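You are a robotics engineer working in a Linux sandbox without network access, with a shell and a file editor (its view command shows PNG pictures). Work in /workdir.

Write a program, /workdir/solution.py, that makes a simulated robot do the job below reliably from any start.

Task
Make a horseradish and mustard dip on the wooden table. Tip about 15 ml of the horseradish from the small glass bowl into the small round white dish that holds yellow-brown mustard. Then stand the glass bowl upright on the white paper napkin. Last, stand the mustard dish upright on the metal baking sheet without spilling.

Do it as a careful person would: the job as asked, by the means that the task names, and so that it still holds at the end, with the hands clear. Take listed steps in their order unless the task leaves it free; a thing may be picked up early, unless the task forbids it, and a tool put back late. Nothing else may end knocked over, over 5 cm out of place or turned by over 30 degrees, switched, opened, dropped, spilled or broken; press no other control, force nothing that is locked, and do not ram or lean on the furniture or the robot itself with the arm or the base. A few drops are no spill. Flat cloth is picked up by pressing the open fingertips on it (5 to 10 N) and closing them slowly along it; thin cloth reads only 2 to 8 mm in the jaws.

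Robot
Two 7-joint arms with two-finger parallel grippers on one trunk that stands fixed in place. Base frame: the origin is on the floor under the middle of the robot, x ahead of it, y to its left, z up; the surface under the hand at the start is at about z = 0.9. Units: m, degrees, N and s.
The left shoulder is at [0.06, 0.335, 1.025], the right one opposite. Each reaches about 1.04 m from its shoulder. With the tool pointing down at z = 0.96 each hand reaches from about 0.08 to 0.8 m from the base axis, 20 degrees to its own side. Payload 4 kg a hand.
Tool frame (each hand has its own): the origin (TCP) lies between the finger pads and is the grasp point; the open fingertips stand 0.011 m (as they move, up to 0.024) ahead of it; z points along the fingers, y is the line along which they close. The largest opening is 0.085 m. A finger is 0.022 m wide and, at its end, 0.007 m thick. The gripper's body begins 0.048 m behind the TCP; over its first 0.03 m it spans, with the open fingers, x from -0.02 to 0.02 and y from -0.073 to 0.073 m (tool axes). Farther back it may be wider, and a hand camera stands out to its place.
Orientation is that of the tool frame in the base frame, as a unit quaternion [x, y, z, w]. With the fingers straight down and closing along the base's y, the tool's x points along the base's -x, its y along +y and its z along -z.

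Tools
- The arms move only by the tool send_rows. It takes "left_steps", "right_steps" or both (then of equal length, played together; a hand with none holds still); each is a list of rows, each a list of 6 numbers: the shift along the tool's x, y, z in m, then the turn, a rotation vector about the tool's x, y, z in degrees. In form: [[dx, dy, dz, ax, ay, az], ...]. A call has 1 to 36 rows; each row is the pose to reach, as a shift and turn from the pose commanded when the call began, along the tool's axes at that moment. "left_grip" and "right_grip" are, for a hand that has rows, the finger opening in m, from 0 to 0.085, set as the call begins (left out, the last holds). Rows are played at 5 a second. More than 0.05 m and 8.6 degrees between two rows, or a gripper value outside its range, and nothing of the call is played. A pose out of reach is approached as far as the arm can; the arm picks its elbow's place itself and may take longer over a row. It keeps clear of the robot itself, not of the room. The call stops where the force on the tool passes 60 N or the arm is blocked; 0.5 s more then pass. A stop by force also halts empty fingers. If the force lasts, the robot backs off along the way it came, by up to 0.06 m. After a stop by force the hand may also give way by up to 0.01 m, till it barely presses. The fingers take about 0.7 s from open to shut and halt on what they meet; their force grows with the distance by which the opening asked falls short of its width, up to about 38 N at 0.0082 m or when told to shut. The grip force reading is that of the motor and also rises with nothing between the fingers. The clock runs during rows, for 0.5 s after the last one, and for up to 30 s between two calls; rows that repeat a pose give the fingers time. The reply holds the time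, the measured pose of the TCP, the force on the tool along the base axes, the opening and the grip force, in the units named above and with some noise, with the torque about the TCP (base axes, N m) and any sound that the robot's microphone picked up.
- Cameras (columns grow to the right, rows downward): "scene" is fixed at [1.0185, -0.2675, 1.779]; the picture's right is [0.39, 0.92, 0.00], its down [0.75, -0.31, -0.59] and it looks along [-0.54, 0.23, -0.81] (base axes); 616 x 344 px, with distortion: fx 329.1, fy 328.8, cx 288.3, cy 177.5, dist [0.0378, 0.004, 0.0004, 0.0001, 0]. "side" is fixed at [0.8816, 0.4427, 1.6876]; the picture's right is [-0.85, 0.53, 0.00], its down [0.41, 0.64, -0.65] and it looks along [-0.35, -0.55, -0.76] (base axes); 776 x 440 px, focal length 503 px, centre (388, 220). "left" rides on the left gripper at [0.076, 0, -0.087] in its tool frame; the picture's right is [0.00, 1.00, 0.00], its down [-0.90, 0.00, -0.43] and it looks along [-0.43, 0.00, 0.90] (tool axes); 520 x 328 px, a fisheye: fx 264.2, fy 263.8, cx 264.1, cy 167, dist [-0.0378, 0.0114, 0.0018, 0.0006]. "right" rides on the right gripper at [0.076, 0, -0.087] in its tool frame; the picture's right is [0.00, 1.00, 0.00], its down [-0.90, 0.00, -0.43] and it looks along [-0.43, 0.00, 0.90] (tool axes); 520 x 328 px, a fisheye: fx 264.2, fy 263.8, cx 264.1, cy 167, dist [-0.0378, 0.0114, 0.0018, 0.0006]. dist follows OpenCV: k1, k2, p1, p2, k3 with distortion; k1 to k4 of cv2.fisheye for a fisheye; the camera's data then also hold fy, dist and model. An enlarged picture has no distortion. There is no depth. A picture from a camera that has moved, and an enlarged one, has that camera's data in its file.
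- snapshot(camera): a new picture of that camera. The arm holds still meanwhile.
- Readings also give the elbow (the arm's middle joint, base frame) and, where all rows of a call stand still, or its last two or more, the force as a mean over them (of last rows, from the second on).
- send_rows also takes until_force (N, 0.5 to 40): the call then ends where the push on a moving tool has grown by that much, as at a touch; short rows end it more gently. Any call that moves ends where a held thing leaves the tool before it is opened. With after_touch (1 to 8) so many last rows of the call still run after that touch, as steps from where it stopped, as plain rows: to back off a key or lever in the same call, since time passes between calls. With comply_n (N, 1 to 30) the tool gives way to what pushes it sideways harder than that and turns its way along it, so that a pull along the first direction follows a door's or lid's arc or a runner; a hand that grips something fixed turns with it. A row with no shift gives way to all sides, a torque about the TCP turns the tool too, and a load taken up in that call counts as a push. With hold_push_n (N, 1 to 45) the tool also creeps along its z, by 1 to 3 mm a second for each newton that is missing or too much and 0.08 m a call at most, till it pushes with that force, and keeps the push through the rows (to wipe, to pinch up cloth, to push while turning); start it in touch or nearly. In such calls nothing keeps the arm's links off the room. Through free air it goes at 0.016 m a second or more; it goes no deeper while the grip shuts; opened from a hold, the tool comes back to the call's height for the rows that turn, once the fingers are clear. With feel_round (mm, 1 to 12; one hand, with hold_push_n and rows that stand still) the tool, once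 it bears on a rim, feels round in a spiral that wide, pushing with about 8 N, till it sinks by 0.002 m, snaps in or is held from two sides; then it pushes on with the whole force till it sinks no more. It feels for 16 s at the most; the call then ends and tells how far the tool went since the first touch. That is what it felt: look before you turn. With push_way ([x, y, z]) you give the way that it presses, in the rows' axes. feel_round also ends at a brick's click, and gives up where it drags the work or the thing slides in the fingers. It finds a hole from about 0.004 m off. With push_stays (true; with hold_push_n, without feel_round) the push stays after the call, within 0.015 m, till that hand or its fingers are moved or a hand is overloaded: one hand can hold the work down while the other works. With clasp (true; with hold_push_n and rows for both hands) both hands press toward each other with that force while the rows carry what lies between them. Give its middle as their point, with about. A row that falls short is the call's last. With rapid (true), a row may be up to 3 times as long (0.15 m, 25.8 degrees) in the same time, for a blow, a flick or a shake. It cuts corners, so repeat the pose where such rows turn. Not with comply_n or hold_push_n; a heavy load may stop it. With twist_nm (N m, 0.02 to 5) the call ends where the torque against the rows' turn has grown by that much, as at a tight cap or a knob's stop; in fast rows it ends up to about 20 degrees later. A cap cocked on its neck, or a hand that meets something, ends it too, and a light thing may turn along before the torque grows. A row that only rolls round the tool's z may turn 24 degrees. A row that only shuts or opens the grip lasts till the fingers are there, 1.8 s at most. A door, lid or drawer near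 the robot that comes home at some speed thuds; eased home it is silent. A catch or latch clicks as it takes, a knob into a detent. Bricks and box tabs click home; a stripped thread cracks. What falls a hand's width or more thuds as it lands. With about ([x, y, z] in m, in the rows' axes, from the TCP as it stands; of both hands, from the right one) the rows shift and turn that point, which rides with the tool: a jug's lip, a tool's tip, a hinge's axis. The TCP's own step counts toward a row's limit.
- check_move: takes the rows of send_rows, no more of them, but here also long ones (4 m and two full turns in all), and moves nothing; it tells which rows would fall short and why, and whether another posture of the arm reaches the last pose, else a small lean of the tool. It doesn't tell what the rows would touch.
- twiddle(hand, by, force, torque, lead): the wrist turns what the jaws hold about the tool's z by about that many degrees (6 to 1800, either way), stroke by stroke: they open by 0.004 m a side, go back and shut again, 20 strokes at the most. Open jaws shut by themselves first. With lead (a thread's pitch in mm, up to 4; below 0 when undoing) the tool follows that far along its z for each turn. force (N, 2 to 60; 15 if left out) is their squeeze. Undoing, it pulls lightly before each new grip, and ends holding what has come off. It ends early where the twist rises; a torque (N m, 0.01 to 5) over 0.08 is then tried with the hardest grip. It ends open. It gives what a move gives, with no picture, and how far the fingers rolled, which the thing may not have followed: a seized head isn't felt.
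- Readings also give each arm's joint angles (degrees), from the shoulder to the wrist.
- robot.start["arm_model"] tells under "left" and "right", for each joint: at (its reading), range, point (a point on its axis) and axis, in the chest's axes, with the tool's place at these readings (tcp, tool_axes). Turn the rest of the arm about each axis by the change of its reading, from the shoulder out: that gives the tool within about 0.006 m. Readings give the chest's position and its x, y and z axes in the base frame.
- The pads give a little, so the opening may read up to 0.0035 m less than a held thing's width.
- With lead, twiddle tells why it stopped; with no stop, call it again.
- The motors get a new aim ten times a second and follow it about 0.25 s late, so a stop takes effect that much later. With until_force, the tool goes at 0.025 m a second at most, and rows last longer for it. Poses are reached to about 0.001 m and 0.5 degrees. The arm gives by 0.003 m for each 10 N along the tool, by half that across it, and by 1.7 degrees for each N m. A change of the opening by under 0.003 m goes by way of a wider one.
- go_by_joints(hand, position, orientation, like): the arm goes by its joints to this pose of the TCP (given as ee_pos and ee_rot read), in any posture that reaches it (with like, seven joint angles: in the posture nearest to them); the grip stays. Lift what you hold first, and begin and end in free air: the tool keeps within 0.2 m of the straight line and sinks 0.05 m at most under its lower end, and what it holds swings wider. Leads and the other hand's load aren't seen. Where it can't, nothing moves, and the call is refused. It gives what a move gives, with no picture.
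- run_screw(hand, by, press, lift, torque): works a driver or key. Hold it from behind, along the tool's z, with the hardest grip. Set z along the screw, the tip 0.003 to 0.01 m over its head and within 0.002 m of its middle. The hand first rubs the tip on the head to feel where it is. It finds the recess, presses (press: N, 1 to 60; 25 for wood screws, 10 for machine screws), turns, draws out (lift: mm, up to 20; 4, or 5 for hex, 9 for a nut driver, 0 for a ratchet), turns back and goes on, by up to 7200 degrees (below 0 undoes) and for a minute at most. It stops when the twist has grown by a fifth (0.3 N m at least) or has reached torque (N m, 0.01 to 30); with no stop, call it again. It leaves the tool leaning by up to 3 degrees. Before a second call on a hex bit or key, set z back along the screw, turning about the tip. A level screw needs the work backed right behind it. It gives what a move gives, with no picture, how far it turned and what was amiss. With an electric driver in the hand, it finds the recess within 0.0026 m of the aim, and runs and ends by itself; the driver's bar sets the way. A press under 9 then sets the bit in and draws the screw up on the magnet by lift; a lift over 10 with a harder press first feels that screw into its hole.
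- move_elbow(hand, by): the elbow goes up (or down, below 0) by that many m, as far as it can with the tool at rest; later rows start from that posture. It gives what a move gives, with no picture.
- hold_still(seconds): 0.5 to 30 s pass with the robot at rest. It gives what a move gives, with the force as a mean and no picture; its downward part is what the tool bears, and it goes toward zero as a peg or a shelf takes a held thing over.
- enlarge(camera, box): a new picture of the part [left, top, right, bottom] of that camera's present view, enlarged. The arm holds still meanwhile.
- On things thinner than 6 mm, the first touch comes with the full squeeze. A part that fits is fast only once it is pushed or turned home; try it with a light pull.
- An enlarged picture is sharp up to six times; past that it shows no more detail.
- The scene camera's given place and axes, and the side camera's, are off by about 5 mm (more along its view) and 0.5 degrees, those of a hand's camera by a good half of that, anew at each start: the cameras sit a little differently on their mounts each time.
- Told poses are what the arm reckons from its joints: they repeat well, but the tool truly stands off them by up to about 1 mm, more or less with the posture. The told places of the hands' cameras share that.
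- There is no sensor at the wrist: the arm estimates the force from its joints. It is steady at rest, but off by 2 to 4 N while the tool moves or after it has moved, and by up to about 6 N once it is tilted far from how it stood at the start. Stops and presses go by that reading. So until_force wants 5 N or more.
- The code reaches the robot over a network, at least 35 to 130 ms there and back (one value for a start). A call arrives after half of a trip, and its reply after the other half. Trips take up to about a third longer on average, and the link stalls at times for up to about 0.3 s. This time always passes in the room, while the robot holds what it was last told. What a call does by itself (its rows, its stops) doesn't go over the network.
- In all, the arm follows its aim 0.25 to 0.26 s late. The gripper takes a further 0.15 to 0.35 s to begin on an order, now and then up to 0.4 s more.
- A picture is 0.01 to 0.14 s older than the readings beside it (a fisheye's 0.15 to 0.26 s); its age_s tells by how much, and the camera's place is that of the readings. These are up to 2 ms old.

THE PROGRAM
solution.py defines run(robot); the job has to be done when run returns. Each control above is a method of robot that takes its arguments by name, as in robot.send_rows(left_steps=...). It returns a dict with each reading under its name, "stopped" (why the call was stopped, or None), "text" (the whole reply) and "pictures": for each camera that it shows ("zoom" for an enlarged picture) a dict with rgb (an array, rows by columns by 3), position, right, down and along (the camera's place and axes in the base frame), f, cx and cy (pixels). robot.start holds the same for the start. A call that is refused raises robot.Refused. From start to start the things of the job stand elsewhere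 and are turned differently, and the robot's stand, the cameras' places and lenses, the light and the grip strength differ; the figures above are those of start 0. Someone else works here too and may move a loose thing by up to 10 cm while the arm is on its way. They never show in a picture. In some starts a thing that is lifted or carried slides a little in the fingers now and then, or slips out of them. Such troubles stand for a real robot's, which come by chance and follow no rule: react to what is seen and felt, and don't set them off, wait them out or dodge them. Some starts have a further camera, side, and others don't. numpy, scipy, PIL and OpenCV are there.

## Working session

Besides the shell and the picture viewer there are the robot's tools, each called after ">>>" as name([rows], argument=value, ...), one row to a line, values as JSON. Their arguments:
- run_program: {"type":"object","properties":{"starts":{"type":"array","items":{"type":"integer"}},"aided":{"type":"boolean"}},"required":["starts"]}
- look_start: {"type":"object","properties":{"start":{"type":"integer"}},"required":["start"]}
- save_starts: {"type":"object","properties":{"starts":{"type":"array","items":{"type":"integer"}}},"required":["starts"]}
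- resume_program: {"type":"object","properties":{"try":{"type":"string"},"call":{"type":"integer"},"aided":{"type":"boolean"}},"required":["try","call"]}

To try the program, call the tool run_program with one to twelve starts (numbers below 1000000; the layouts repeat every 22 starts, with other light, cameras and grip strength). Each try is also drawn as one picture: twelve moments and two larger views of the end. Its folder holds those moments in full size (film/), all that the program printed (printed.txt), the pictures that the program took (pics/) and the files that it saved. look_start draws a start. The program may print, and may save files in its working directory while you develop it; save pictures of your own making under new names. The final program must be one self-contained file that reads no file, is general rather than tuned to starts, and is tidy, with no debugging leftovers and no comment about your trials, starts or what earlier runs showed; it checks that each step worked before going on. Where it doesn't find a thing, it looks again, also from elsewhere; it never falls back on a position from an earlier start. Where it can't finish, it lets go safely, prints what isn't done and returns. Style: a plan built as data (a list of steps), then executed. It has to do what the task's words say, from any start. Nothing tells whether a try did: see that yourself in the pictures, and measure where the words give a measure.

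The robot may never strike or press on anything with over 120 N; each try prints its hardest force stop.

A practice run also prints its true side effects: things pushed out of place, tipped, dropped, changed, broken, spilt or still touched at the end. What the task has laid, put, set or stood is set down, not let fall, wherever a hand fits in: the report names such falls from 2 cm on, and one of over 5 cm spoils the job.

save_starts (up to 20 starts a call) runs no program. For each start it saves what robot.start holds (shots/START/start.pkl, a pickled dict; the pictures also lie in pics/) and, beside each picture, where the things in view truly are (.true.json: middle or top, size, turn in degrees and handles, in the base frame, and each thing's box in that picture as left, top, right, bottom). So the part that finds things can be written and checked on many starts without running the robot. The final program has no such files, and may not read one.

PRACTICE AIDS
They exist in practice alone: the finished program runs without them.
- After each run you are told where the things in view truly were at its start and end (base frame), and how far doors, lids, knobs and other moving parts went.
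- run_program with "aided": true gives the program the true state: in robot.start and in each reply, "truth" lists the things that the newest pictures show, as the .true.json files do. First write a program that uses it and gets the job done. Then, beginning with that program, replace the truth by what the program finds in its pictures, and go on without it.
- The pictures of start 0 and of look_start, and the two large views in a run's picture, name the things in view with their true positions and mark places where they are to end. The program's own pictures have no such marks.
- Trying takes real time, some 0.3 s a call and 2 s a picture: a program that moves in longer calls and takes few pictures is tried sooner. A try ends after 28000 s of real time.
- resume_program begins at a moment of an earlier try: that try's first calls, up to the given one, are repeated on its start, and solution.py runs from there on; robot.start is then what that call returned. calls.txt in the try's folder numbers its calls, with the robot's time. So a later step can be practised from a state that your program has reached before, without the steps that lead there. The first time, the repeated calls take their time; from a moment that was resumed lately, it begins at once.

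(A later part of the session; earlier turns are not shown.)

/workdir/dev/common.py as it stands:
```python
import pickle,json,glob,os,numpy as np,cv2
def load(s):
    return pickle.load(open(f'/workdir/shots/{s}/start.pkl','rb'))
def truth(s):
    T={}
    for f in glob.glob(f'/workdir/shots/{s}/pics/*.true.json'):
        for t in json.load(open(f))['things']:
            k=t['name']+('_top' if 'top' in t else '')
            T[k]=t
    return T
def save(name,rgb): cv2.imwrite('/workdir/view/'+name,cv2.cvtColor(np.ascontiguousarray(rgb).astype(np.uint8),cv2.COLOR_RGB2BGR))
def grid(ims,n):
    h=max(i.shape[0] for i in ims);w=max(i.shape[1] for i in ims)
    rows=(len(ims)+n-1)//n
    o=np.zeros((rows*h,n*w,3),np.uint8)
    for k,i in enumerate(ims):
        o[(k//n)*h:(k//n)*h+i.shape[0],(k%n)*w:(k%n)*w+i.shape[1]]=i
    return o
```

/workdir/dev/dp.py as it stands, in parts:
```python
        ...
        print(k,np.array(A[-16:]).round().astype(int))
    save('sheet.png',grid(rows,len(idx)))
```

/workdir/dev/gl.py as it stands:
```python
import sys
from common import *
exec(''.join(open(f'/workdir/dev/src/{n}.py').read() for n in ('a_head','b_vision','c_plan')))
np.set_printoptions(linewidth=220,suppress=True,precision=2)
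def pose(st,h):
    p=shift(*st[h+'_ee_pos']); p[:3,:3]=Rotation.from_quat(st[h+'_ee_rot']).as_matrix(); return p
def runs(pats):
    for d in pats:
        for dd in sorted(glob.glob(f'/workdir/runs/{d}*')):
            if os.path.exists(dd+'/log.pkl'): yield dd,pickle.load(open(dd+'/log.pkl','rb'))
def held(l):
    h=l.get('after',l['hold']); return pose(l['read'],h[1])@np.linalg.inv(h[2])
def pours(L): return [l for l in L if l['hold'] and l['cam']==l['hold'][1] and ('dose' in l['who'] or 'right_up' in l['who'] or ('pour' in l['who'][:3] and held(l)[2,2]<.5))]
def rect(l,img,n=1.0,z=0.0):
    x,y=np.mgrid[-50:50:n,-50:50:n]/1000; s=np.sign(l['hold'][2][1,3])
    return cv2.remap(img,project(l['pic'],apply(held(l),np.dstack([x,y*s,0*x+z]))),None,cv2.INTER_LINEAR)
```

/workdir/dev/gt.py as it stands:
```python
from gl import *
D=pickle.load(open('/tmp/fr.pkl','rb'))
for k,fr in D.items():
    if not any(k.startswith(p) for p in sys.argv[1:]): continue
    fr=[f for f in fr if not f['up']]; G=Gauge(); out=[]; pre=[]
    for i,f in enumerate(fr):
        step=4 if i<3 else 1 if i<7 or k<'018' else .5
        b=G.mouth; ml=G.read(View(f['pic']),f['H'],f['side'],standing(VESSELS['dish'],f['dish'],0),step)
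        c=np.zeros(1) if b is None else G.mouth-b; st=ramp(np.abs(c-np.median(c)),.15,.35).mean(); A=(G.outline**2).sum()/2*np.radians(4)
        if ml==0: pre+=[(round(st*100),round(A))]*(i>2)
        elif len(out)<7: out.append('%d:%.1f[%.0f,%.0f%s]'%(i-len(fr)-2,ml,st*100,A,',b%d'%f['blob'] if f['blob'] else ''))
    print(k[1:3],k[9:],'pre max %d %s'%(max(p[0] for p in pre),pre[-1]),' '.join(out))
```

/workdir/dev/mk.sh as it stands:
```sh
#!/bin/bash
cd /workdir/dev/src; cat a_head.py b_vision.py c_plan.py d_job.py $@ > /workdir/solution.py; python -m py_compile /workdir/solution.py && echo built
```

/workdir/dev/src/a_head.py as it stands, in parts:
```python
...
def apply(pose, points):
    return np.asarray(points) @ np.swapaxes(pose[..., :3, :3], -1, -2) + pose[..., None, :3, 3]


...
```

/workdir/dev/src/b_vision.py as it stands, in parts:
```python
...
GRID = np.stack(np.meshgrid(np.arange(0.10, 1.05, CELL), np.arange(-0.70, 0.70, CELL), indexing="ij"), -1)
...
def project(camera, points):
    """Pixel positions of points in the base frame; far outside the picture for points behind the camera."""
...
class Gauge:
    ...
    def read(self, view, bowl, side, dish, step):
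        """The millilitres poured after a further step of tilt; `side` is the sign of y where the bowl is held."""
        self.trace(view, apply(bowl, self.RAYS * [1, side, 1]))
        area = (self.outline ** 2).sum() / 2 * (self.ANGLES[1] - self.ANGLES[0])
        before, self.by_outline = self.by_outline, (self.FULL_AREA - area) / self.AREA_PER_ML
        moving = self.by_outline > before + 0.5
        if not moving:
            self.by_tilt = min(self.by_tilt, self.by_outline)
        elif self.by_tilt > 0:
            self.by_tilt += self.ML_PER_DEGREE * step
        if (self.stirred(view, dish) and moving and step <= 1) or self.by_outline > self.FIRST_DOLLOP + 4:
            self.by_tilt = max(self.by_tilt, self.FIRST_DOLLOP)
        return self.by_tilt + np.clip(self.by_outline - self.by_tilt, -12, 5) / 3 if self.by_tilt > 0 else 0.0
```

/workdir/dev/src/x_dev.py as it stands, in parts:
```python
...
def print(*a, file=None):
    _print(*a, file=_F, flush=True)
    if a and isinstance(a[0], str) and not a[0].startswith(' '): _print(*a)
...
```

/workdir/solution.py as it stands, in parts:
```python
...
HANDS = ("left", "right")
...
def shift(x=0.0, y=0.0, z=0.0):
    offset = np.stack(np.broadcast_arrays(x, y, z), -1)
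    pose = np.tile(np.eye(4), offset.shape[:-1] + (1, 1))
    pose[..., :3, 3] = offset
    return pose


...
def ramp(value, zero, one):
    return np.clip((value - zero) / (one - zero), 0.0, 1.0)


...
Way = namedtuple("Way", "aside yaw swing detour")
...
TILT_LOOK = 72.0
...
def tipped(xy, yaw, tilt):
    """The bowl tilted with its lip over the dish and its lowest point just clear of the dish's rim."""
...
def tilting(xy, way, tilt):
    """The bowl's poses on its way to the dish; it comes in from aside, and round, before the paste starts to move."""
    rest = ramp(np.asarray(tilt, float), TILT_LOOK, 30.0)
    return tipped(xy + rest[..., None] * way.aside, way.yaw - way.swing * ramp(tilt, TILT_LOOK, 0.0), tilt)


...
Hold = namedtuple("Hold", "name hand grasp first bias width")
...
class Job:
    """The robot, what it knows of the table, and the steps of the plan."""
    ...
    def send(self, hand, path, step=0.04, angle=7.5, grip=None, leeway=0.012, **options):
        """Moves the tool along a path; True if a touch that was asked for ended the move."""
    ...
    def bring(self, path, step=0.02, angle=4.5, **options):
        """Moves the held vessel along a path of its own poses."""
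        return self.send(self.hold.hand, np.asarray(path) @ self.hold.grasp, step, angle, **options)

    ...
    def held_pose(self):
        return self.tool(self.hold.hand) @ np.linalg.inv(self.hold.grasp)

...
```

```bash
cd /workdir/dev/src; python - <<'E'
s=open('b_vision.py').read()
s=s.replace('''        if not moving:
            self.by_tilt = min(self.by_tilt, self.by_outline)
        elif self.by_tilt > 0:
            self.by_tilt += self.ML_PER_DEGREE * step
''','''        if self.by_tilt > 0:
            self.by_tilt = min(self.by_tilt + self.ML_PER_DEGREE * step, np.inf if moving else self.by_outline)
''')
open('b_vision.py','w').write(s)
E
cd ..; python gt.py 017_start6 019_start17; ./mk.sh x_dev.py
```

```text
17 6 pre max 2 (2, 1037) -6:10.3[5,903] -5:14.0[4,790] -4:16.7[6,776] -3:18.2[1,762]
19 17 pre max 9 (4, 1377) -25:5.3[8,1368] -22:5.5[6,1345] -18:6.6[6,1249] -17:2.3[1,1254] -16:2.7[3,1243] -15:2.7[3,1242] -14:2.9[3,1234]
built
```

>>> run_program(starts=[18,19,20,21,34,36], aided=true)

```text
start 18: the program ran to its end; ended at 172 s after 111 calls; force stops 0; side effects: none; picture: runs/020_start18/film.png
truly, at the start (base frame, m): small glass bowl middle [0.364, 0.203, 0.923], turned -113.0 degrees; mustard dish middle [0.712, -0.08, 0.915], turned 76.0 degrees; paper napkin middle [0.658, 0.218, 0.901], its own corners [[0.569, 0.25, 0.9], [0.65, 0.124, 0.9], [0.65, 0.124, 0.901], [0.569, 0.25, 0.901]], 54% lying open; baking sheet top [0.555, -0.337, 0.904], turned 1.0 degrees; baking sheet middle [0.555, -0.337, 0.909], turned 1.0 degrees; teaspoon middle [0.562, -0.372, 0.911], turned -89.0 degrees; spoon middle [0.667, -0.289, 0.95], turned -88.0 degrees
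truly, at the end (base frame, m): small glass bowl middle [0.653, 0.224, 0.924], turned 179.0 degrees; mustard dish middle [0.478, -0.367, 0.919], turned -2.0 degrees; paper napkin middle [0.658, 0.218, 0.901], its own corners [[0.569, 0.25, 0.9], [0.65, 0.124, 0.9], [0.65, 0.124, 0.901], [0.569, 0.25, 0.901]], 54% lying open; baking sheet top [0.556, -0.337, 0.904], turned 1.0 degrees; teaspoon middle [0.563, -0.372, 0.911], turned -89.0 degrees; baking sheet middle [0.556, -0.337, 0.909], turned 1.0 degrees; tongs middle [0.405, 0.855, 0.915], turned -90.0 degrees; small ramekin middle [0.645, 0.725, 0.923], turned -90.0 degrees; spoon middle [0.674, -0.286, 0.955], turned -88.0 degrees; whisk middle [0.48, 0.85, 0.927], turned -90.0 degrees; rectangular dish middle [0.722, 0.503, 0.934], turned -90.0 degrees

start 19: the program ran to its end; ended at 174 s after 107 calls; force stops 0; side effects: none; picture: runs/020_start19/film.png
truly, at the start (base frame, m): small glass bowl middle [0.459, 0.06, 0.923], turned -178.0 degrees; mustard dish middle [0.564, 0.021, 0.915], turned 175.0 degrees; paper napkin middle [0.608, 0.218, 0.901], its own corners [[0.519, 0.25, 0.9], [0.6, 0.124, 0.9], [0.6, 0.124, 0.901], [0.519, 0.25, 0.901]], 54% lying open; baking sheet top [0.505, -0.208, 0.904], turned 1.0 degrees; baking sheet middle [0.505, -0.208, 0.909], turned 1.0 degrees; teaspoon middle [0.512, -0.243, 0.911], turned -89.0 degrees; spoon middle [0.617, -0.158, 0.953], turned -88.0 degrees
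truly, at the end (base frame, m): small glass bowl middle [0.607, 0.222, 0.924], turned -150.0 degrees; mustard dish middle [0.416, -0.199, 0.919], turned 129.0 degrees; paper napkin middle [0.608, 0.218, 0.901], its own corners [[0.519, 0.25, 0.9], [0.6, 0.124, 0.9], [0.6, 0.124, 0.901], [0.519, 0.25, 0.901]], 54% lying open; baking sheet top [0.506, -0.208, 0.904], turned 1.0 degrees; teaspoon middle [0.513, -0.243, 0.911], turned -89.0 degrees; small ramekin middle [0.595, 0.725, 0.923], turned -90.0 degrees; rectangular dish middle [0.672, 0.503, 0.934], turned -90.0 degrees; tongs middle [0.355, 0.855, 0.915], turned -90.0 degrees; fork middle [0.64, 0.645, 0.911], turned -4.0 degrees; whisk middle [0.43, 0.85, 0.927], turned -90.0 degrees; lid middle [0.625, 0.83, 1.021], turned -80.0 degrees; baking sheet middle [0.506, -0.208, 0.909], turned 1.0 degrees

start 20: the program ran to its end; ended at 937 s after 488 calls; force stops 0; side effects: none; picture: runs/020_start20/film.png
truly, at the start (base frame, m): small glass bowl middle [0.475, 0.275, 0.923], turned 168.0 degrees; mustard dish middle [0.51, 0.033, 0.915], turned 166.0 degrees; paper napkin middle [0.658, 0.268, 0.901], its own corners [[0.569, 0.3, 0.9], [0.65, 0.174, 0.9], [0.65, 0.174, 0.901], [0.569, 0.3, 0.901]], 54% lying open; baking sheet top [0.555, -0.191, 0.904], turned 1.0 degrees; baking sheet middle [0.555, -0.191, 0.909], turned 1.0 degrees; teaspoon middle [0.562, -0.226, 0.911], turned -89.0 degrees; spoon middle [0.667, -0.143, 0.951], turned -88.0 degrees
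truly, at the end (base frame, m): small glass bowl middle [0.651, 0.272, 0.924], turned 157.0 degrees; mustard dish middle [0.456, -0.094, 0.926], turned 129.0 degrees; paper napkin middle [0.658, 0.268, 0.901], its own corners [[0.569, 0.3, 0.9], [0.65, 0.174, 0.9], [0.65, 0.174, 0.901], [0.569, 0.3, 0.901]], 54% lying open; baking sheet top [0.556, -0.191, 0.904], turned 1.0 degrees; teaspoon middle [0.563, -0.226, 0.911], turned -89.0 degrees; rectangular dish middle [0.723, 0.552, 0.934], turned -90.0 degrees
stand the mustard dish on the baking sheet: the dish wasn't found
stand the mustard dish on the baking sheet: the dish wasn't found
stand the mustard dish on the baking sheet: the dish wasn't found
stand the mustard dish on the baking sheet: the dish wasn't found
stand the mustard dish on the baking sheet: the dish wasn't found
stand the mustard dish on the baking sheet: the dish wasn't found
stand the mustard dish on the baking sheet: the dish wasn't found
stand the mustard dish on the baking sheet: the dish wasn't found
stand the mustard dish on the baking sheet: the dish wasn't found
stand the mustard dish on the baking sheet: the dish wasn't found
Not done: stand the mustard dish on the baking sheet

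start 21: the program ran to its end; ended at 200 s after 132 calls; force stops 0; side effects: none; picture: runs/020_start21/film.png
truly, at the start (base frame, m): small glass bowl middle [0.328, 0.38, 0.923], turned -121.0 degrees; mustard dish middle [0.645, -0.002, 0.915], turned 113.0 degrees; paper napkin middle [0.608, 0.218, 0.901], its own corners [[0.519, 0.25, 0.9], [0.6, 0.124, 0.9], [0.6, 0.124, 0.901], [0.519, 0.25, 0.901]], 54% lying open; baking sheet top [0.505, -0.214, 0.904], turned 1.0 degrees; baking sheet middle [0.505, -0.214, 0.909], turned 1.0 degrees; spoon middle [0.617, -0.165, 0.952], turned -88.0 degrees; teaspoon middle [0.512, -0.249, 0.911], turned -89.0 degrees; rectangular dish middle [0.673, 0.502, 0.934], turned -90.0 degrees
truly, at the end (base frame, m): small glass bowl middle [0.605, 0.22, 0.924], turned 172.0 degrees; mustard dish middle [0.413, -0.235, 0.919], turned 156.0 degrees; paper napkin middle [0.608, 0.218, 0.901], its own corners [[0.519, 0.25, 0.9], [0.6, 0.124, 0.9], [0.6, 0.124, 0.901], [0.519, 0.25, 0.901]], 54% lying open; baking sheet top [0.507, -0.213, 0.904], turned 1.0 degrees; teaspoon middle [0.515, -0.248, 0.911], turned -88.0 degrees; small ramekin middle [0.595, 0.725, 0.923], turned -90.0 degrees; rectangular dish middle [0.673, 0.502, 0.934], turned -90.0 degrees; tongs middle [0.355, 0.855, 0.915], turned -90.0 degrees; fork middle [0.64, 0.645, 0.911], turned -4.0 degrees; whisk middle [0.43, 0.85, 0.927], turned -90.0 degrees; lid middle [0.625, 0.83, 1.021], turned -80.0 degrees; baking sheet middle [0.507, -0.213, 0.909], turned 1.0 degrees

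start 34: the program ran to its end; ended at 207 s after 146 calls; force stops 0; side effects: something was spilt; picture: runs/020_start34/film.png
truly, at the start (base frame, m): small glass bowl middle [0.577, -0.1, 0.923], turned 168.0 degrees; mustard dish middle [0.764, -0.013, 0.915], turned 172.0 degrees; paper napkin middle [0.708, 0.168, 0.901], its own corners [[0.619, 0.2, 0.9], [0.7, 0.074, 0.9], [0.7, 0.074, 0.901], [0.619, 0.2, 0.901]], 54% lying open; baking sheet top [0.605, -0.332, 0.904], turned 1.0 degrees; baking sheet middle [0.605, -0.332, 0.909], turned 1.0 degrees; teaspoon middle [0.612, -0.367, 0.911], turned -89.0 degrees
truly, at the end (base frame, m): small glass bowl middle [0.705, 0.164, 0.924], turned 161.0 degrees; mustard dish middle [0.525, -0.364, 0.919], turned 97.0 degrees; paper napkin middle [0.708, 0.168, 0.901], its own corners [[0.619, 0.2, 0.9], [0.7, 0.074, 0.9], [0.7, 0.074, 0.901], [0.619, 0.2, 0.901]], 54% lying open; baking sheet top [0.606, -0.332, 0.904], turned 1.0 degrees; tongs middle [0.455, 0.805, 0.915], turned -90.0 degrees; teaspoon middle [0.613, -0.367, 0.911], turned -89.0 degrees; baking sheet middle [0.606, -0.332, 0.909], turned 1.0 degrees; whisk middle [0.53, 0.8, 0.927], turned -90.0 degrees; small ramekin middle [0.695, 0.675, 0.923], turned -90.0 degrees

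start 36: the program ran to its end; ended at 232 s after 139 calls; force stops 0; side effects: none; picture: runs/020_start36/film.png
truly, at the start (base frame, m): small glass bowl middle [0.457, 0.034, 0.923], turned 2.0 degrees; mustard dish middle [0.708, -0.073, 0.915], turned -17.0 degrees; paper napkin middle [0.708, 0.168, 0.901], its own corners [[0.619, 0.2, 0.9], [0.7, 0.074, 0.9], [0.7, 0.074, 0.901], [0.619, 0.2, 0.901]], 54% lying open; baking sheet top [0.605, -0.358, 0.904], turned 1.0 degrees; baking sheet middle [0.605, -0.358, 0.909], turned 1.0 degrees; teaspoon middle [0.612, -0.393, 0.911], turned -89.0 degrees; spoon middle [0.717, -0.309, 0.952], turned -88.0 degrees
truly, at the end (base frame, m): small glass bowl middle [0.72, 0.174, 0.924], turned -77.0 degrees; mustard dish middle [0.535, -0.41, 0.919], turned -66.0 degrees; paper napkin middle [0.708, 0.168, 0.901], its own corners [[0.619, 0.2, 0.9], [0.7, 0.074, 0.9], [0.7, 0.074, 0.901], [0.619, 0.2, 0.901]], 54% lying open; baking sheet top [0.606, -0.358, 0.904], turned 1.0 degrees; teaspoon middle [0.613, -0.393, 0.911], turned -89.0 degrees; tongs middle [0.455, 0.805, 0.915], turned -90.0 degrees; baking sheet middle [0.606, -0.358, 0.909], turned 1.0 degrees; whisk middle [0.53, 0.8, 0.927], turned -90.0 degrees; small ramekin middle [0.695, 0.675, 0.923], turned -90.0 degrees
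tip about 15 ml of horseradish into the mustard dish: the right arm didn't get through: stopped in row 2 (right hand): the held thing left the tool; the commanded pose is now the measured one
tip about 15 ml of horseradish into the mustard dish: the bowl has slid in the fingers
```

```bash
cd /workdir; grep -n -v -E "gauge|hold t" runs/020_start20/dev.txt | sed -n '18,50p' | cut -c1-190; grep "hold t" runs/020_start20/dev.txt | tail -4; echo ==== 34; grep -v -E "sight|rank" runs/020_start34/dev.txt | tail -42 | cut -c1-170
```

```text
65:  t96 rank cost [0.04] n 6 (0.0s)
66:  t100 carry_on None joints [-36.4, 46.8, -40.7, 70.3, -13.1, 73.6, 113.0] off [-1. -0. -1.  1.  0. -1.  0.] (0.1s)
68:  t100 sight napkin x1 None (0.7s)
69:  t100 sight napkin x2 xy [0.656 0.264] yaw 120 score 0.86 err [-2. -4.] (1.2s)
70:   guarded True dz 0.0099 [0.5, -1.6, 4.1]
71:  t111 set_down  (0.0s)
72:  t111 sight bowl x1 None (0.1s)
73:  t111 measure bowl xy [0.6483 0.2688] yaw 0 score 0.59 err [-3. -3.] (0.2s)
74:  t111 sight napkin x1 None (0.7s)
75:  t111 sight napkin x2 xy [0.656 0.264] yaw 120 score 0.82 err [-2. -4.] (1.4s)
76:  t111 rank cost [93.54, 0.82] n 8 (0.0s)
77:  t119 travel left side 0 [-93.6, 19.5, -57.2, 78.2, -7.8, 98.4, 106.5] (0.0s)
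78:  t124 travel right side 0 [-11.0, 30.0, -32.8, 46.4, 6.5, 104.7, 74.0] (0.0s)
79:  t124 sight sheet x1 xy [ 0.556 -0.188] yaw 0 score 0.93 err [0. 3.] (1.3s)
80:  t124 rank cost [4.04, 4.12] n 38 (0.8s)
81:  t130 travel right side 0 [-93.1, 19.6, -57.1, 78.0, -7.6, 98.6, 105.9] (0.0s)
82:  t134 travel left side 1 [-20.6, 23.3, -48.0, 73.5, -11.7, 81.3, 77.9] (0.0s)
83:  t136 sight dish x1 xy [0.504 0.032] yaw 0 score 0.68 err [-6. -1.] (0.1s)
84:  t136 measure dish xy [0.5072 0.0267] yaw 0 score 0.67 err [-3. -6.] (0.2s)
85:  t138 sight dish x1 xy [0.508 0.028] yaw 0 score 0.57 err [-2. -5.] (0.1s)
86:  t138 measure dish xy [0.5065 0.0285] yaw 0 score 0.60 err [-3. -4.] (0.1s)
87:   guarded False dz -0.0000 [-0.1, 0.2, 3.9]
89:  t146 rank cost [3.75] n 7 (0.0s)
90:  t158 travel left side 0 [-93.2, 19.7, -57.1, 77.9, -7.7, 98.6, 106.1] (0.0s)
91:  t158 sight dish x2 None (0.1s)
92:  t158 rank cost [0.61, 0.1] n 44 (0.0s)
93:  t164 travel right side 0 [-43.0, 14.5, -76.3, 77.1, 11.6, 89.5, 14.1] (0.0s)
94:  t164 sight dish x3 None (0.2s)
95:  t164 rank cost [0.11, 0.04] n 64 (0.0s)
96:  t166 travel right side 0 [-6.4, 16.5, -70.0, 74.0, 18.1, 90.2, -15.0] (0.0s)
97:  t166 sight dish x3 None (0.1s)
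98:  t166 rank cost [0.12, 141.11] n 32 (0.0s)
99:  t174 travel right side 0 [-93.9, 20.0, -58.7, 78.0, -6.9, 98.3, 105.2] (0.0s)
   [29] hold t91 w0.0059 dish 0.69 change [-0. -0. -0.] 0 deg, tilt 72 true 73  true-believed [1. 0. 2.]
   [30] hold t96 w0.0055 dish 0.69 change [-2. -0.  1.] 0 deg, tilt 1 true 3  true-believed [-1.  1. -0.]
   [31] hold t100 w0.0055 dish 0.69 change [0. 0. 0.] 0 deg, tilt 0 true 3  true-believed [-0.  1.  0.]
   [42] hold t146 w0.0064 dish 0.69 change [-0.  0.  0.] 0 deg, tilt 0 true 4  true-believed [-6. -0.  2.]
==== 34
   [37] hold t104 w0.0056 dish 0.61 change [0. 0. 0.] 0 deg, tilt 99 true 94  true-believed [0. 2. 2.]
   gauge 0.0 area 1398 stir 0 by_tilt 0.0
   [38] hold t105 w0.0056 dish 0.63 change [-0. -0. -0.] 0 deg, tilt 100 true 94  true-believed [-0.  3.  2.]
   gauge 0.0 area 1364 stir 0 by_tilt 0.0
   [39] hold t106 w0.0056 dish 0.62 change [ 0. -0. -0.] 0 deg, tilt 101 true 95  true-believed [-0.  2.  3.]
   gauge 0.0 area 1358 stir 0 by_tilt 0.0
   [40] hold t108 w0.0056 dish 0.61 change [-0. -0.  0.] 0 deg, tilt 101 true 95  true-believed [-1.  2.  2.]
   gauge 0.0 area 1355 stir 0 by_tilt 0.0
   [41] hold t109 w0.0056 dish 0.61 change [ 0. -0. -0.] 0 deg, tilt 102 true 96  true-believed [0. 2. 3.]
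   gauge 0.0 area 1370 stir 0 by_tilt 0.0
   [42] hold t111 w0.0056 dish 0.61 change [-0. -0. -0.] 0 deg, tilt 102 true 96  true-believed [-0.  2.  2.]
   gauge 0.0 area 1352 stir 0 by_tilt 0.0
   [43] hold t112 w0.0056 dish 0.60 change [0. 0. 0.] 0 deg, tilt 102 true 97  true-believed [-1.  2.  2.]
   gauge 7.6 area 1151 stir 16 by_tilt 8.6
   [44] hold t114 w0.0056 dish 0.55 change [ 0. -0.  0.] 0 deg, tilt 103 true 97  true-believed [-1.  3.  3.]
   gauge 10.5 area 1003 stir 13 by_tilt 10.5
   [45] hold t115 w0.0056 dish 0.54 change [0. 0. 0.] 0 deg, tilt 103 true 98  true-believed [-0.  2.  2.]
   gauge 12.6 area 925 stir 2 by_tilt 12.4
   [46] hold t116 w0.0056 dish 0.54 change [-0. -0. -0.] 0 deg, tilt 104 true 98  true-believed [-0.  2.  3.]
   gauge 14.5 area 859 stir 3 by_tilt 14.3
   [47] hold t118 w0.0056 dish 0.54 change [0. 0. 0.] 0 deg, tilt 105 true 99  true-believed [-0.  3.  2.]
   gauge 16.1 area 830 stir 0 by_tilt 16.2
   [48] hold t123 w0.0056 dish 0.55 change [ 0.  0. -0.] 0 deg, tilt 72 true 66  true-believed [-1.  3.  2.]
   [49] hold t128 w0.0056 dish 0.55 change [-0. -0.  0.] 0 deg, tilt 1 true 6  true-believed [0. 2. 1.]
  t131 carry_on None joints [-24.9, 53.2, -47.8, 60.1, -4.7, 71.0, 99.0] off [-0. -0. -0.  1. -0. -1.  0.] (0.1s)
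   [50] hold t131 w0.0056 dish 0.55 change [-0. -0. -0.] 0 deg, tilt 0 true 6  true-believed [-0.  2.  2.]
   guarded True dz 0.0117 [-0.1, -0.7, -0.3]
  t144 set_down  (0.0s)
  t144 measure bowl xy [0.7049 0.1654] yaw 0 score 0.68 err [-0.  1.] (0.2s)
  t152 travel left side 0 [-93.8, 19.5, -57.6, 78.2, -7.7, 98.3, 106.2] (0.0s)
  t157 travel right side 0 [-24.2, 32.4, -30.6, 41.8, 6.2, 109.0, 89.7] (0.0s)
  t164 travel right side -1 [12.2, 38.0, -29.3, 44.7, 15.8, 70.5, 8.2] (0.0s)
  t166 measure dish xy [ 0.7668 -0.0138] yaw 0 score 0.71 err [ 3. -1.] (0.2s)
  t168 measure dish xy [ 0.7648 -0.0121] yaw 0 score 0.62 err [1. 1.] (0.1s)
   guarded False dz 0.0002 [0.3, 1.0, 2.0]
   [61] hold t176 w0.0068 dish 0.55 change [-0. -0.  0.] 0 deg, tilt 0 true 4  true-believed [-6. -0.  2.]
  t183 carry_on None joints [31.6, 21.0, 19.8, 102.4, 27.5, 48.8, -79.9] off [-1. -0. -1.  0.  1. -0. -1.] (0.1s)
   [62] hold t183 w0.0060 dish 0.55 change [ 0. -0.  0.] 0 deg, tilt 0 true 7  true-believed [-7. -0.  1.]
   guarded True dz 0.0103 [1.5, 0.1, 4.2]
  t193 set_down  (0.0s)
  t193 measure dish xy [ 0.5236 -0.3655] yaw 0 score 0.72 err [-1. -2.] (0.1s)
  t206 travel right side 0 [-11.1, 15.9, 59.1, 81.1, 149.1, -109.2, -44.0] (0.0s)
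```

```bash
cd /workdir/dev; cat > lv.py <<'E'
# lv.py RUN '[log indices]' ncols width
from gl import *
(dd,L),=runs([sys.argv[1]]); W=int(sys.argv[4]) if len(sys.argv)>4 else 440; ims=[]
for i in eval(sys.argv[2]):
    l=L[i]; im=l['pic']['rgb']; im=cv2.resize(im,(W,int(W*im.shape[0]/im.shape[1])),interpolation=cv2.INTER_AREA).copy()
    cv2.putText(im,f"{i} {l['cam']} {l['who'][0]}/{l['who'][1]}",(4,14),0,.45,(255,0,255),1); ims.append(im)
save('sheet.png',grid(ims,int(sys.argv[3])))
E
python - <<'E'
import pickle
for s in (20,34):
    L=pickle.load(open(f'/workdir/runs/020_start{s}/log.pkl','rb'))
    print(s,[(i,l['cam'][0],l['who'][1]) for i,l in enumerate(L) if 'dose' not in l['who']][:36])
E
```

```text
20 [(0, 's', 'survey'), (1, 's', 'survey'), (2, 'l', 'pour'), (3, 'l', 'pour'), (4, 'l', 'pour'), (5, 'l', '_ch'), (6, 'l', '_ch'), (7, 'l', '_ch'), (29, 'l', '_ch'), (30, 'l', '_ch'), (31, 'l', '_ch'), (32, 's', 'recheck'), (33, 's', 'recheck'), (34, 'l', 'carry_out'), (35, 'l', 'carry_out'), (36, 's', 'recheck'), (37, 's', 'recheck'), (38, 'r', 'carry_out'), (39, 'l', 'stand'), (40, 'l', 'stand'), (41, 'l', 'stand'), (42, 'l', '_ch'), (43, 's', 'find'), (44, 's', 'find'), (45, 'r', 'lose_hold'), (46, 's', 'find'), (47, 's', 'find'), (48, 'r', 'lose_hold'), (49, 's', 'find'), (50, 's', 'find'), (51, 'l', 'lose_hold'), (52, 's', 'find'), (53, 's', 'find'), (54, 'r', 'lose_hold'), (55, 's', 'find'), (56, 's', 'find')]
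34 [(0, 's', 'survey'), (1, 's', 'survey'), (2, 'l', 'pour'), (3, 'l', 'pour'), (4, 'l', 'pour'), (5, 'l', '_ch'), (6, 'l', '_ch'), (7, 'l', '_ch'), (48, 'l', '_ch'), (49, 'l', '_ch'), (50, 'l', '_ch'), (51, 's', 'recheck'), (52, 's', 'recheck'), (53, 'l', 'carry_out'), (54, 'l', 'carry_out'), (55, 's', 'recheck'), (56, 's', 'recheck'), (57, 'r', 'carry_out'), (58, 'r', 'stand'), (59, 'r', 'stand'), (60, 'r', 'stand'), (61, 'r', '_ch'), (62, 'r', '_ch'), (63, 'r', 'carry_out'), (64, 'r', 'carry_out')]
```

```bash
cd /workdir/dev; python lv.py 020_start20 '[38,40,41,42,43,44,45,48,51]' 3 520; cp ../view/sheet.png ../view/s20.png; python lv.py 020_start34 '[7,43,44,45,47,48,49,58,59,61,62,63]' 4 460
```

```text
(no output)
```

View /workdir/view/s20.png

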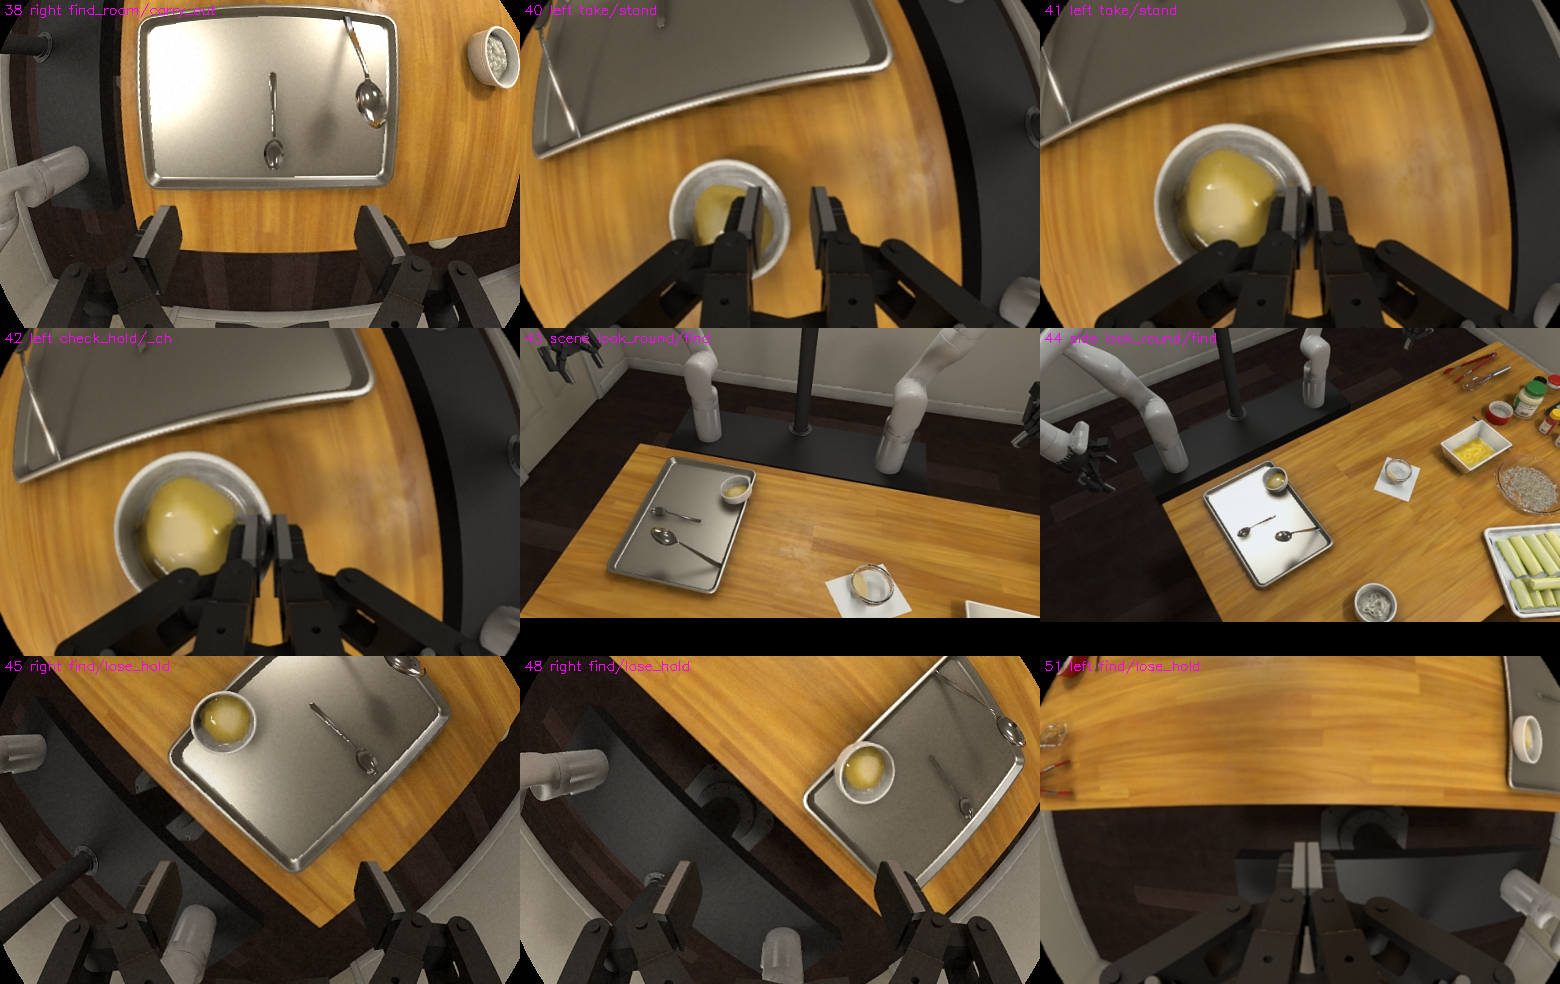

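View /workdir/view/sheet.png

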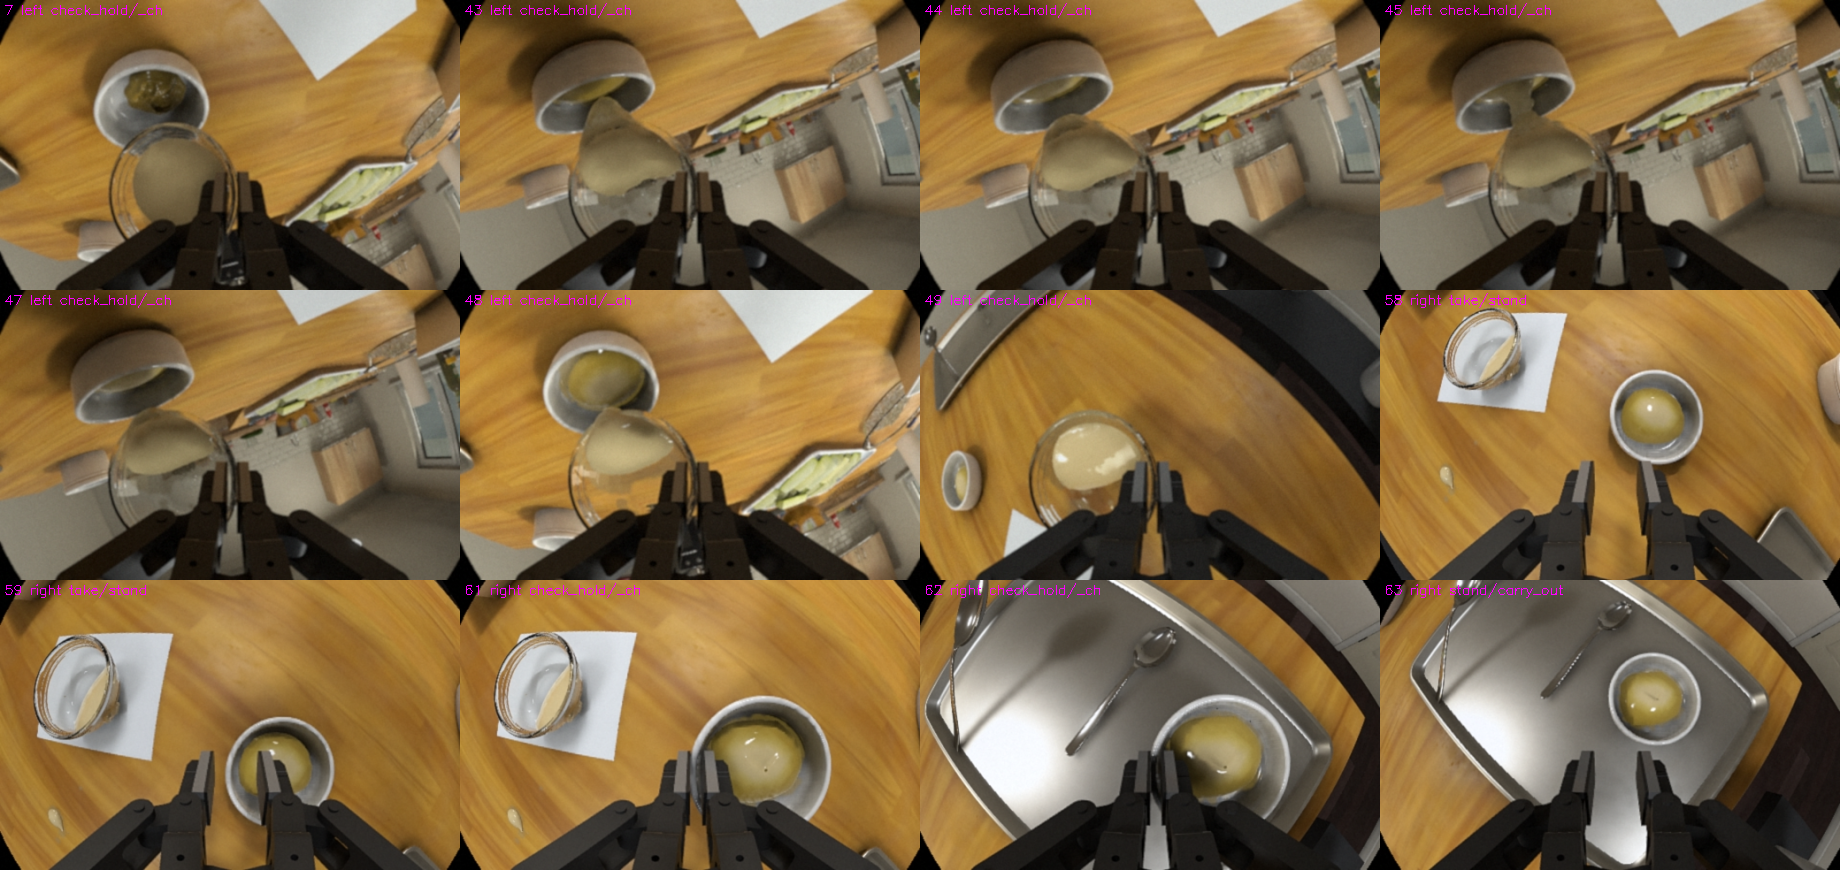

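```bash
cd /workdir/dev; grep -E "carry_on" ../runs/020_*/dev.txt | grep -v None | cut -c1-120; python - <<'E'
from gl import *
(dd,L),=runs(['020_start34'])
l=L[58]; pts=np.dstack([GRID,np.full(GRID.shape[:2],.902)]); px=project(l['pic'],pts); d=np.linalg.norm(px-np.array([66,187])*520/460,axis=-1); print('drop at',GRID[np.unravel_index(d.argmin(),d.shape)])
for i in (47,48,49,50): H=held(L[i]); print(i,'lip',apply(H,[[-.045,0,0]]),'centre',H[:3,3])
rows=[]
for dd,L in runs(['020_start18','020_start19','020_start20','020_start21','020_start34','020_start36','016']):
    P=[l for l in L if 'right_up' in l['who'] or 'dose' in l['who']][-3:]; k=[i for i,l in enumerate(L) if l is P[-1]][0]
    for l in P+[L[k+1]]:
        H=pose(l['read'],l['hold'][1])@np.linalg.inv(np.linalg.inv(l['hold'][4])@l['hold'][2]); x,y=np.mgrid[-75:-5:.45,-40:45:.45]/1000; s=np.sign(l['hold'][2][1,3])
        im=cv2.remap(l['pic']['rgb'],project(l['pic'],apply(H,np.dstack([x,y*s,0*x]))),None,1); cv2.putText(im,dd[-11:]+' t%s'%l['truth'].get('bowl',{}).get('tilt'),(3,12),0,.4,(255,0,255),1); rows.append(im)
save('sheet.png',grid(rows,8))
E
```

```text
../runs/020_start18/dev.txt:  t53 carry_on (array([-0.0743, -0.0297]), -40, 60) joints [-16.5, 37.0, -19.2, 80.5, -33.7,
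../runs/020_start19/dev.txt:  t52 carry_on (array([-0.,  0.]), 20, -60) joints [-17.5, 42.9, -40.2, 78.2, -16.1, 69.7, 1
../runs/020_start20/dev.txt:  t51 carry_on (array([-0.,  0.]), 10, -60) joints [-23.2, 43.8, -49.1, 81.4, -9.1, 74.0, 11
../runs/020_start21/dev.txt:  t62 carry_on (array([-0.0689,  0.0406]), -110, 60) joints [78.3, 25.2, 32.2, 102.9, 34.4, 
../runs/020_start34/dev.txt:  t51 carry_on (array([-0.2143,  0.1081]), 10, -60) joints [-23.2, 48.0, -43.9, 70.2, -8.3, 
../runs/020_start36/dev.txt:  t112 carry_on (array([-0.074 , -0.0304]), -30, 60) joints [-15.7, 44.7, -23.0, 67.2, -26.8
drop at [0.57 0.12]
47 lip [[ 0.77 -0.01  0.94]] centre [ 0.76 -0.01  0.99]
48 lip [[ 0.77 -0.01  0.95]] centre [ 0.78 -0.01  0.99]
49 lip [[0.55 0.1  0.99]] centre [0.57 0.14 0.99]
50 lip [[0.72 0.12 0.99]] centre [0.71 0.16 0.99]
```

View /workdir/view/sheet.png

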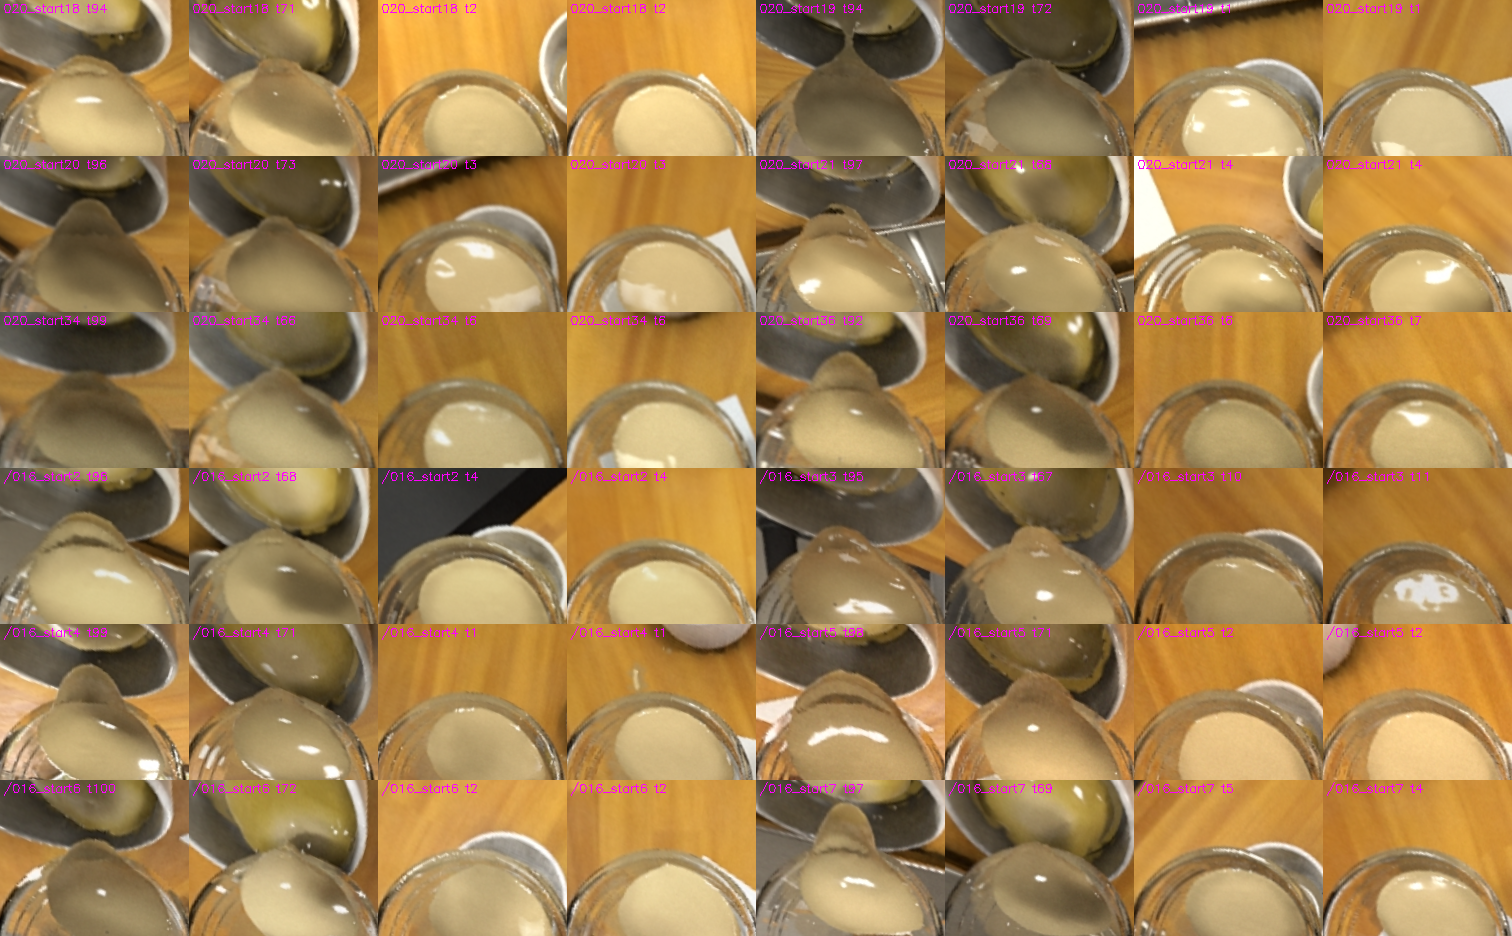

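```bash
cd /workdir/dev; grep -n "" ../runs/020_start34/calls.txt | sed -n '88,104p' | cut -c1-120; cat > mkres.py <<'E'
# mkres.py RUN harness : builds a solution that resumes at the end of the dose
from gl import *
import re
(dd,L),=runs([sys.argv[1]])
l=[l for l in L if 'dose' in l['who']][-1]; h=l['after']
m=re.findall(r'carry_on \(array\(\[(.*?)\]\), (-?\d+), (-?\d+)\)',open(dd+'/dev.txt').read())[-1]
st=load(0)
src=''.join(open(f'/workdir/dev/src/{n}.py').read() for n in ('a_head','b_vision','c_plan','d_job'))
am={k:{a:np.array(b).tolist() for a,b in v.items()} for k,v in st['arm_model'].items() if k in HANDS}
src+=f'''
_HOLD=Hold({h[0]!r},{h[1]!r},np.array({h[2].tolist()}),np.array({h[3].tolist()}),np.array({h[4].tolist()}),{h[5]})
_XY=np.array({l['places']['dish'][0].tolist()}); _WAY=Way(np.array([{m[0]}]),{m[1]},{m[2]},0); _AM={am}
'''+open('/workdir/dev/src/'+sys.argv[2]).read()
open('/workdir/solution.py','w').write(src)
E
cat > src/x_drip.py <<'E'
def run(robot):
    job = Job.__new__(Job); job.robot = robot; job.readings = robot.start; job.hold = _HOLD; xy, way = _XY, _WAY
    other, = set(HANDS) - {_HOLD.hand}
    tilt = np.degrees(np.arccos(job.held_pose()[2, 2])); print(tilt)
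    job.bring(tilting(xy, way, np.linspace(tilt, TILT_LOOK, 6)), angle=7)
    aim = np.r_[xy, .965]; eye = aim + [-.10, -.21, .05]; a = (aim - eye) / np.linalg.norm(aim - eye)
    right = -np.cross(a, [0, 0, 1]); right /= np.linalg.norm(right); right = -right; down = np.cross(a, right)
    R = np.c_[right, down, a] @ np.array([[0, 1, 0], [-.9028, 0, -.43], [-.43, 0, .9028]]); R = Rotation.from_matrix(R).as_matrix()
    p = eye - R @ [.076, 0, -.087]; print(p)
    job.readings = robot.go_by_joints(hand=other, position=(p + [0, 0, .1]).tolist(), orientation=Rotation.from_matrix(R).as_quat().tolist())
    T = shift(*p); T[:3, :3] = R; hold, job.hold = job.hold, None; job.send(other, [T]); job.hold = hold
    shot = lambda: robot.enlarge(camera=other, box=[184, 97, 344, 217])
    shot()
    for t in (72, 60, 50, 40, 30):
        job.bring([tipped(xy, way.yaw - way.swing * ramp(t, 72, 0), t)], leeway=1); shot()
        job.readings = robot.hold_still(seconds=3); shot()
E
python mkres.py 020_start34 x_drip.py
```

```text
88:88 109.4 s snapshot
89:89 110.8 s send_rows
90:90 110.9 s snapshot
91:91 112.2 s send_rows
92:92 112.3 s snapshot
93:93 113.6 s send_rows
94:94 113.7 s snapshot
95:95 115.0 s send_rows
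96:96 115.2 s snapshot
97:97 116.5 s send_rows
98:98 116.6 s snapshot
99:99 117.9 s send_rows
100:100 118.1 s snapshot
101:101 120.2 s send_rows
102:102 122.8 s hold_still
103:103 123.0 s snapshot
104:104 128.5 s send_rows
```

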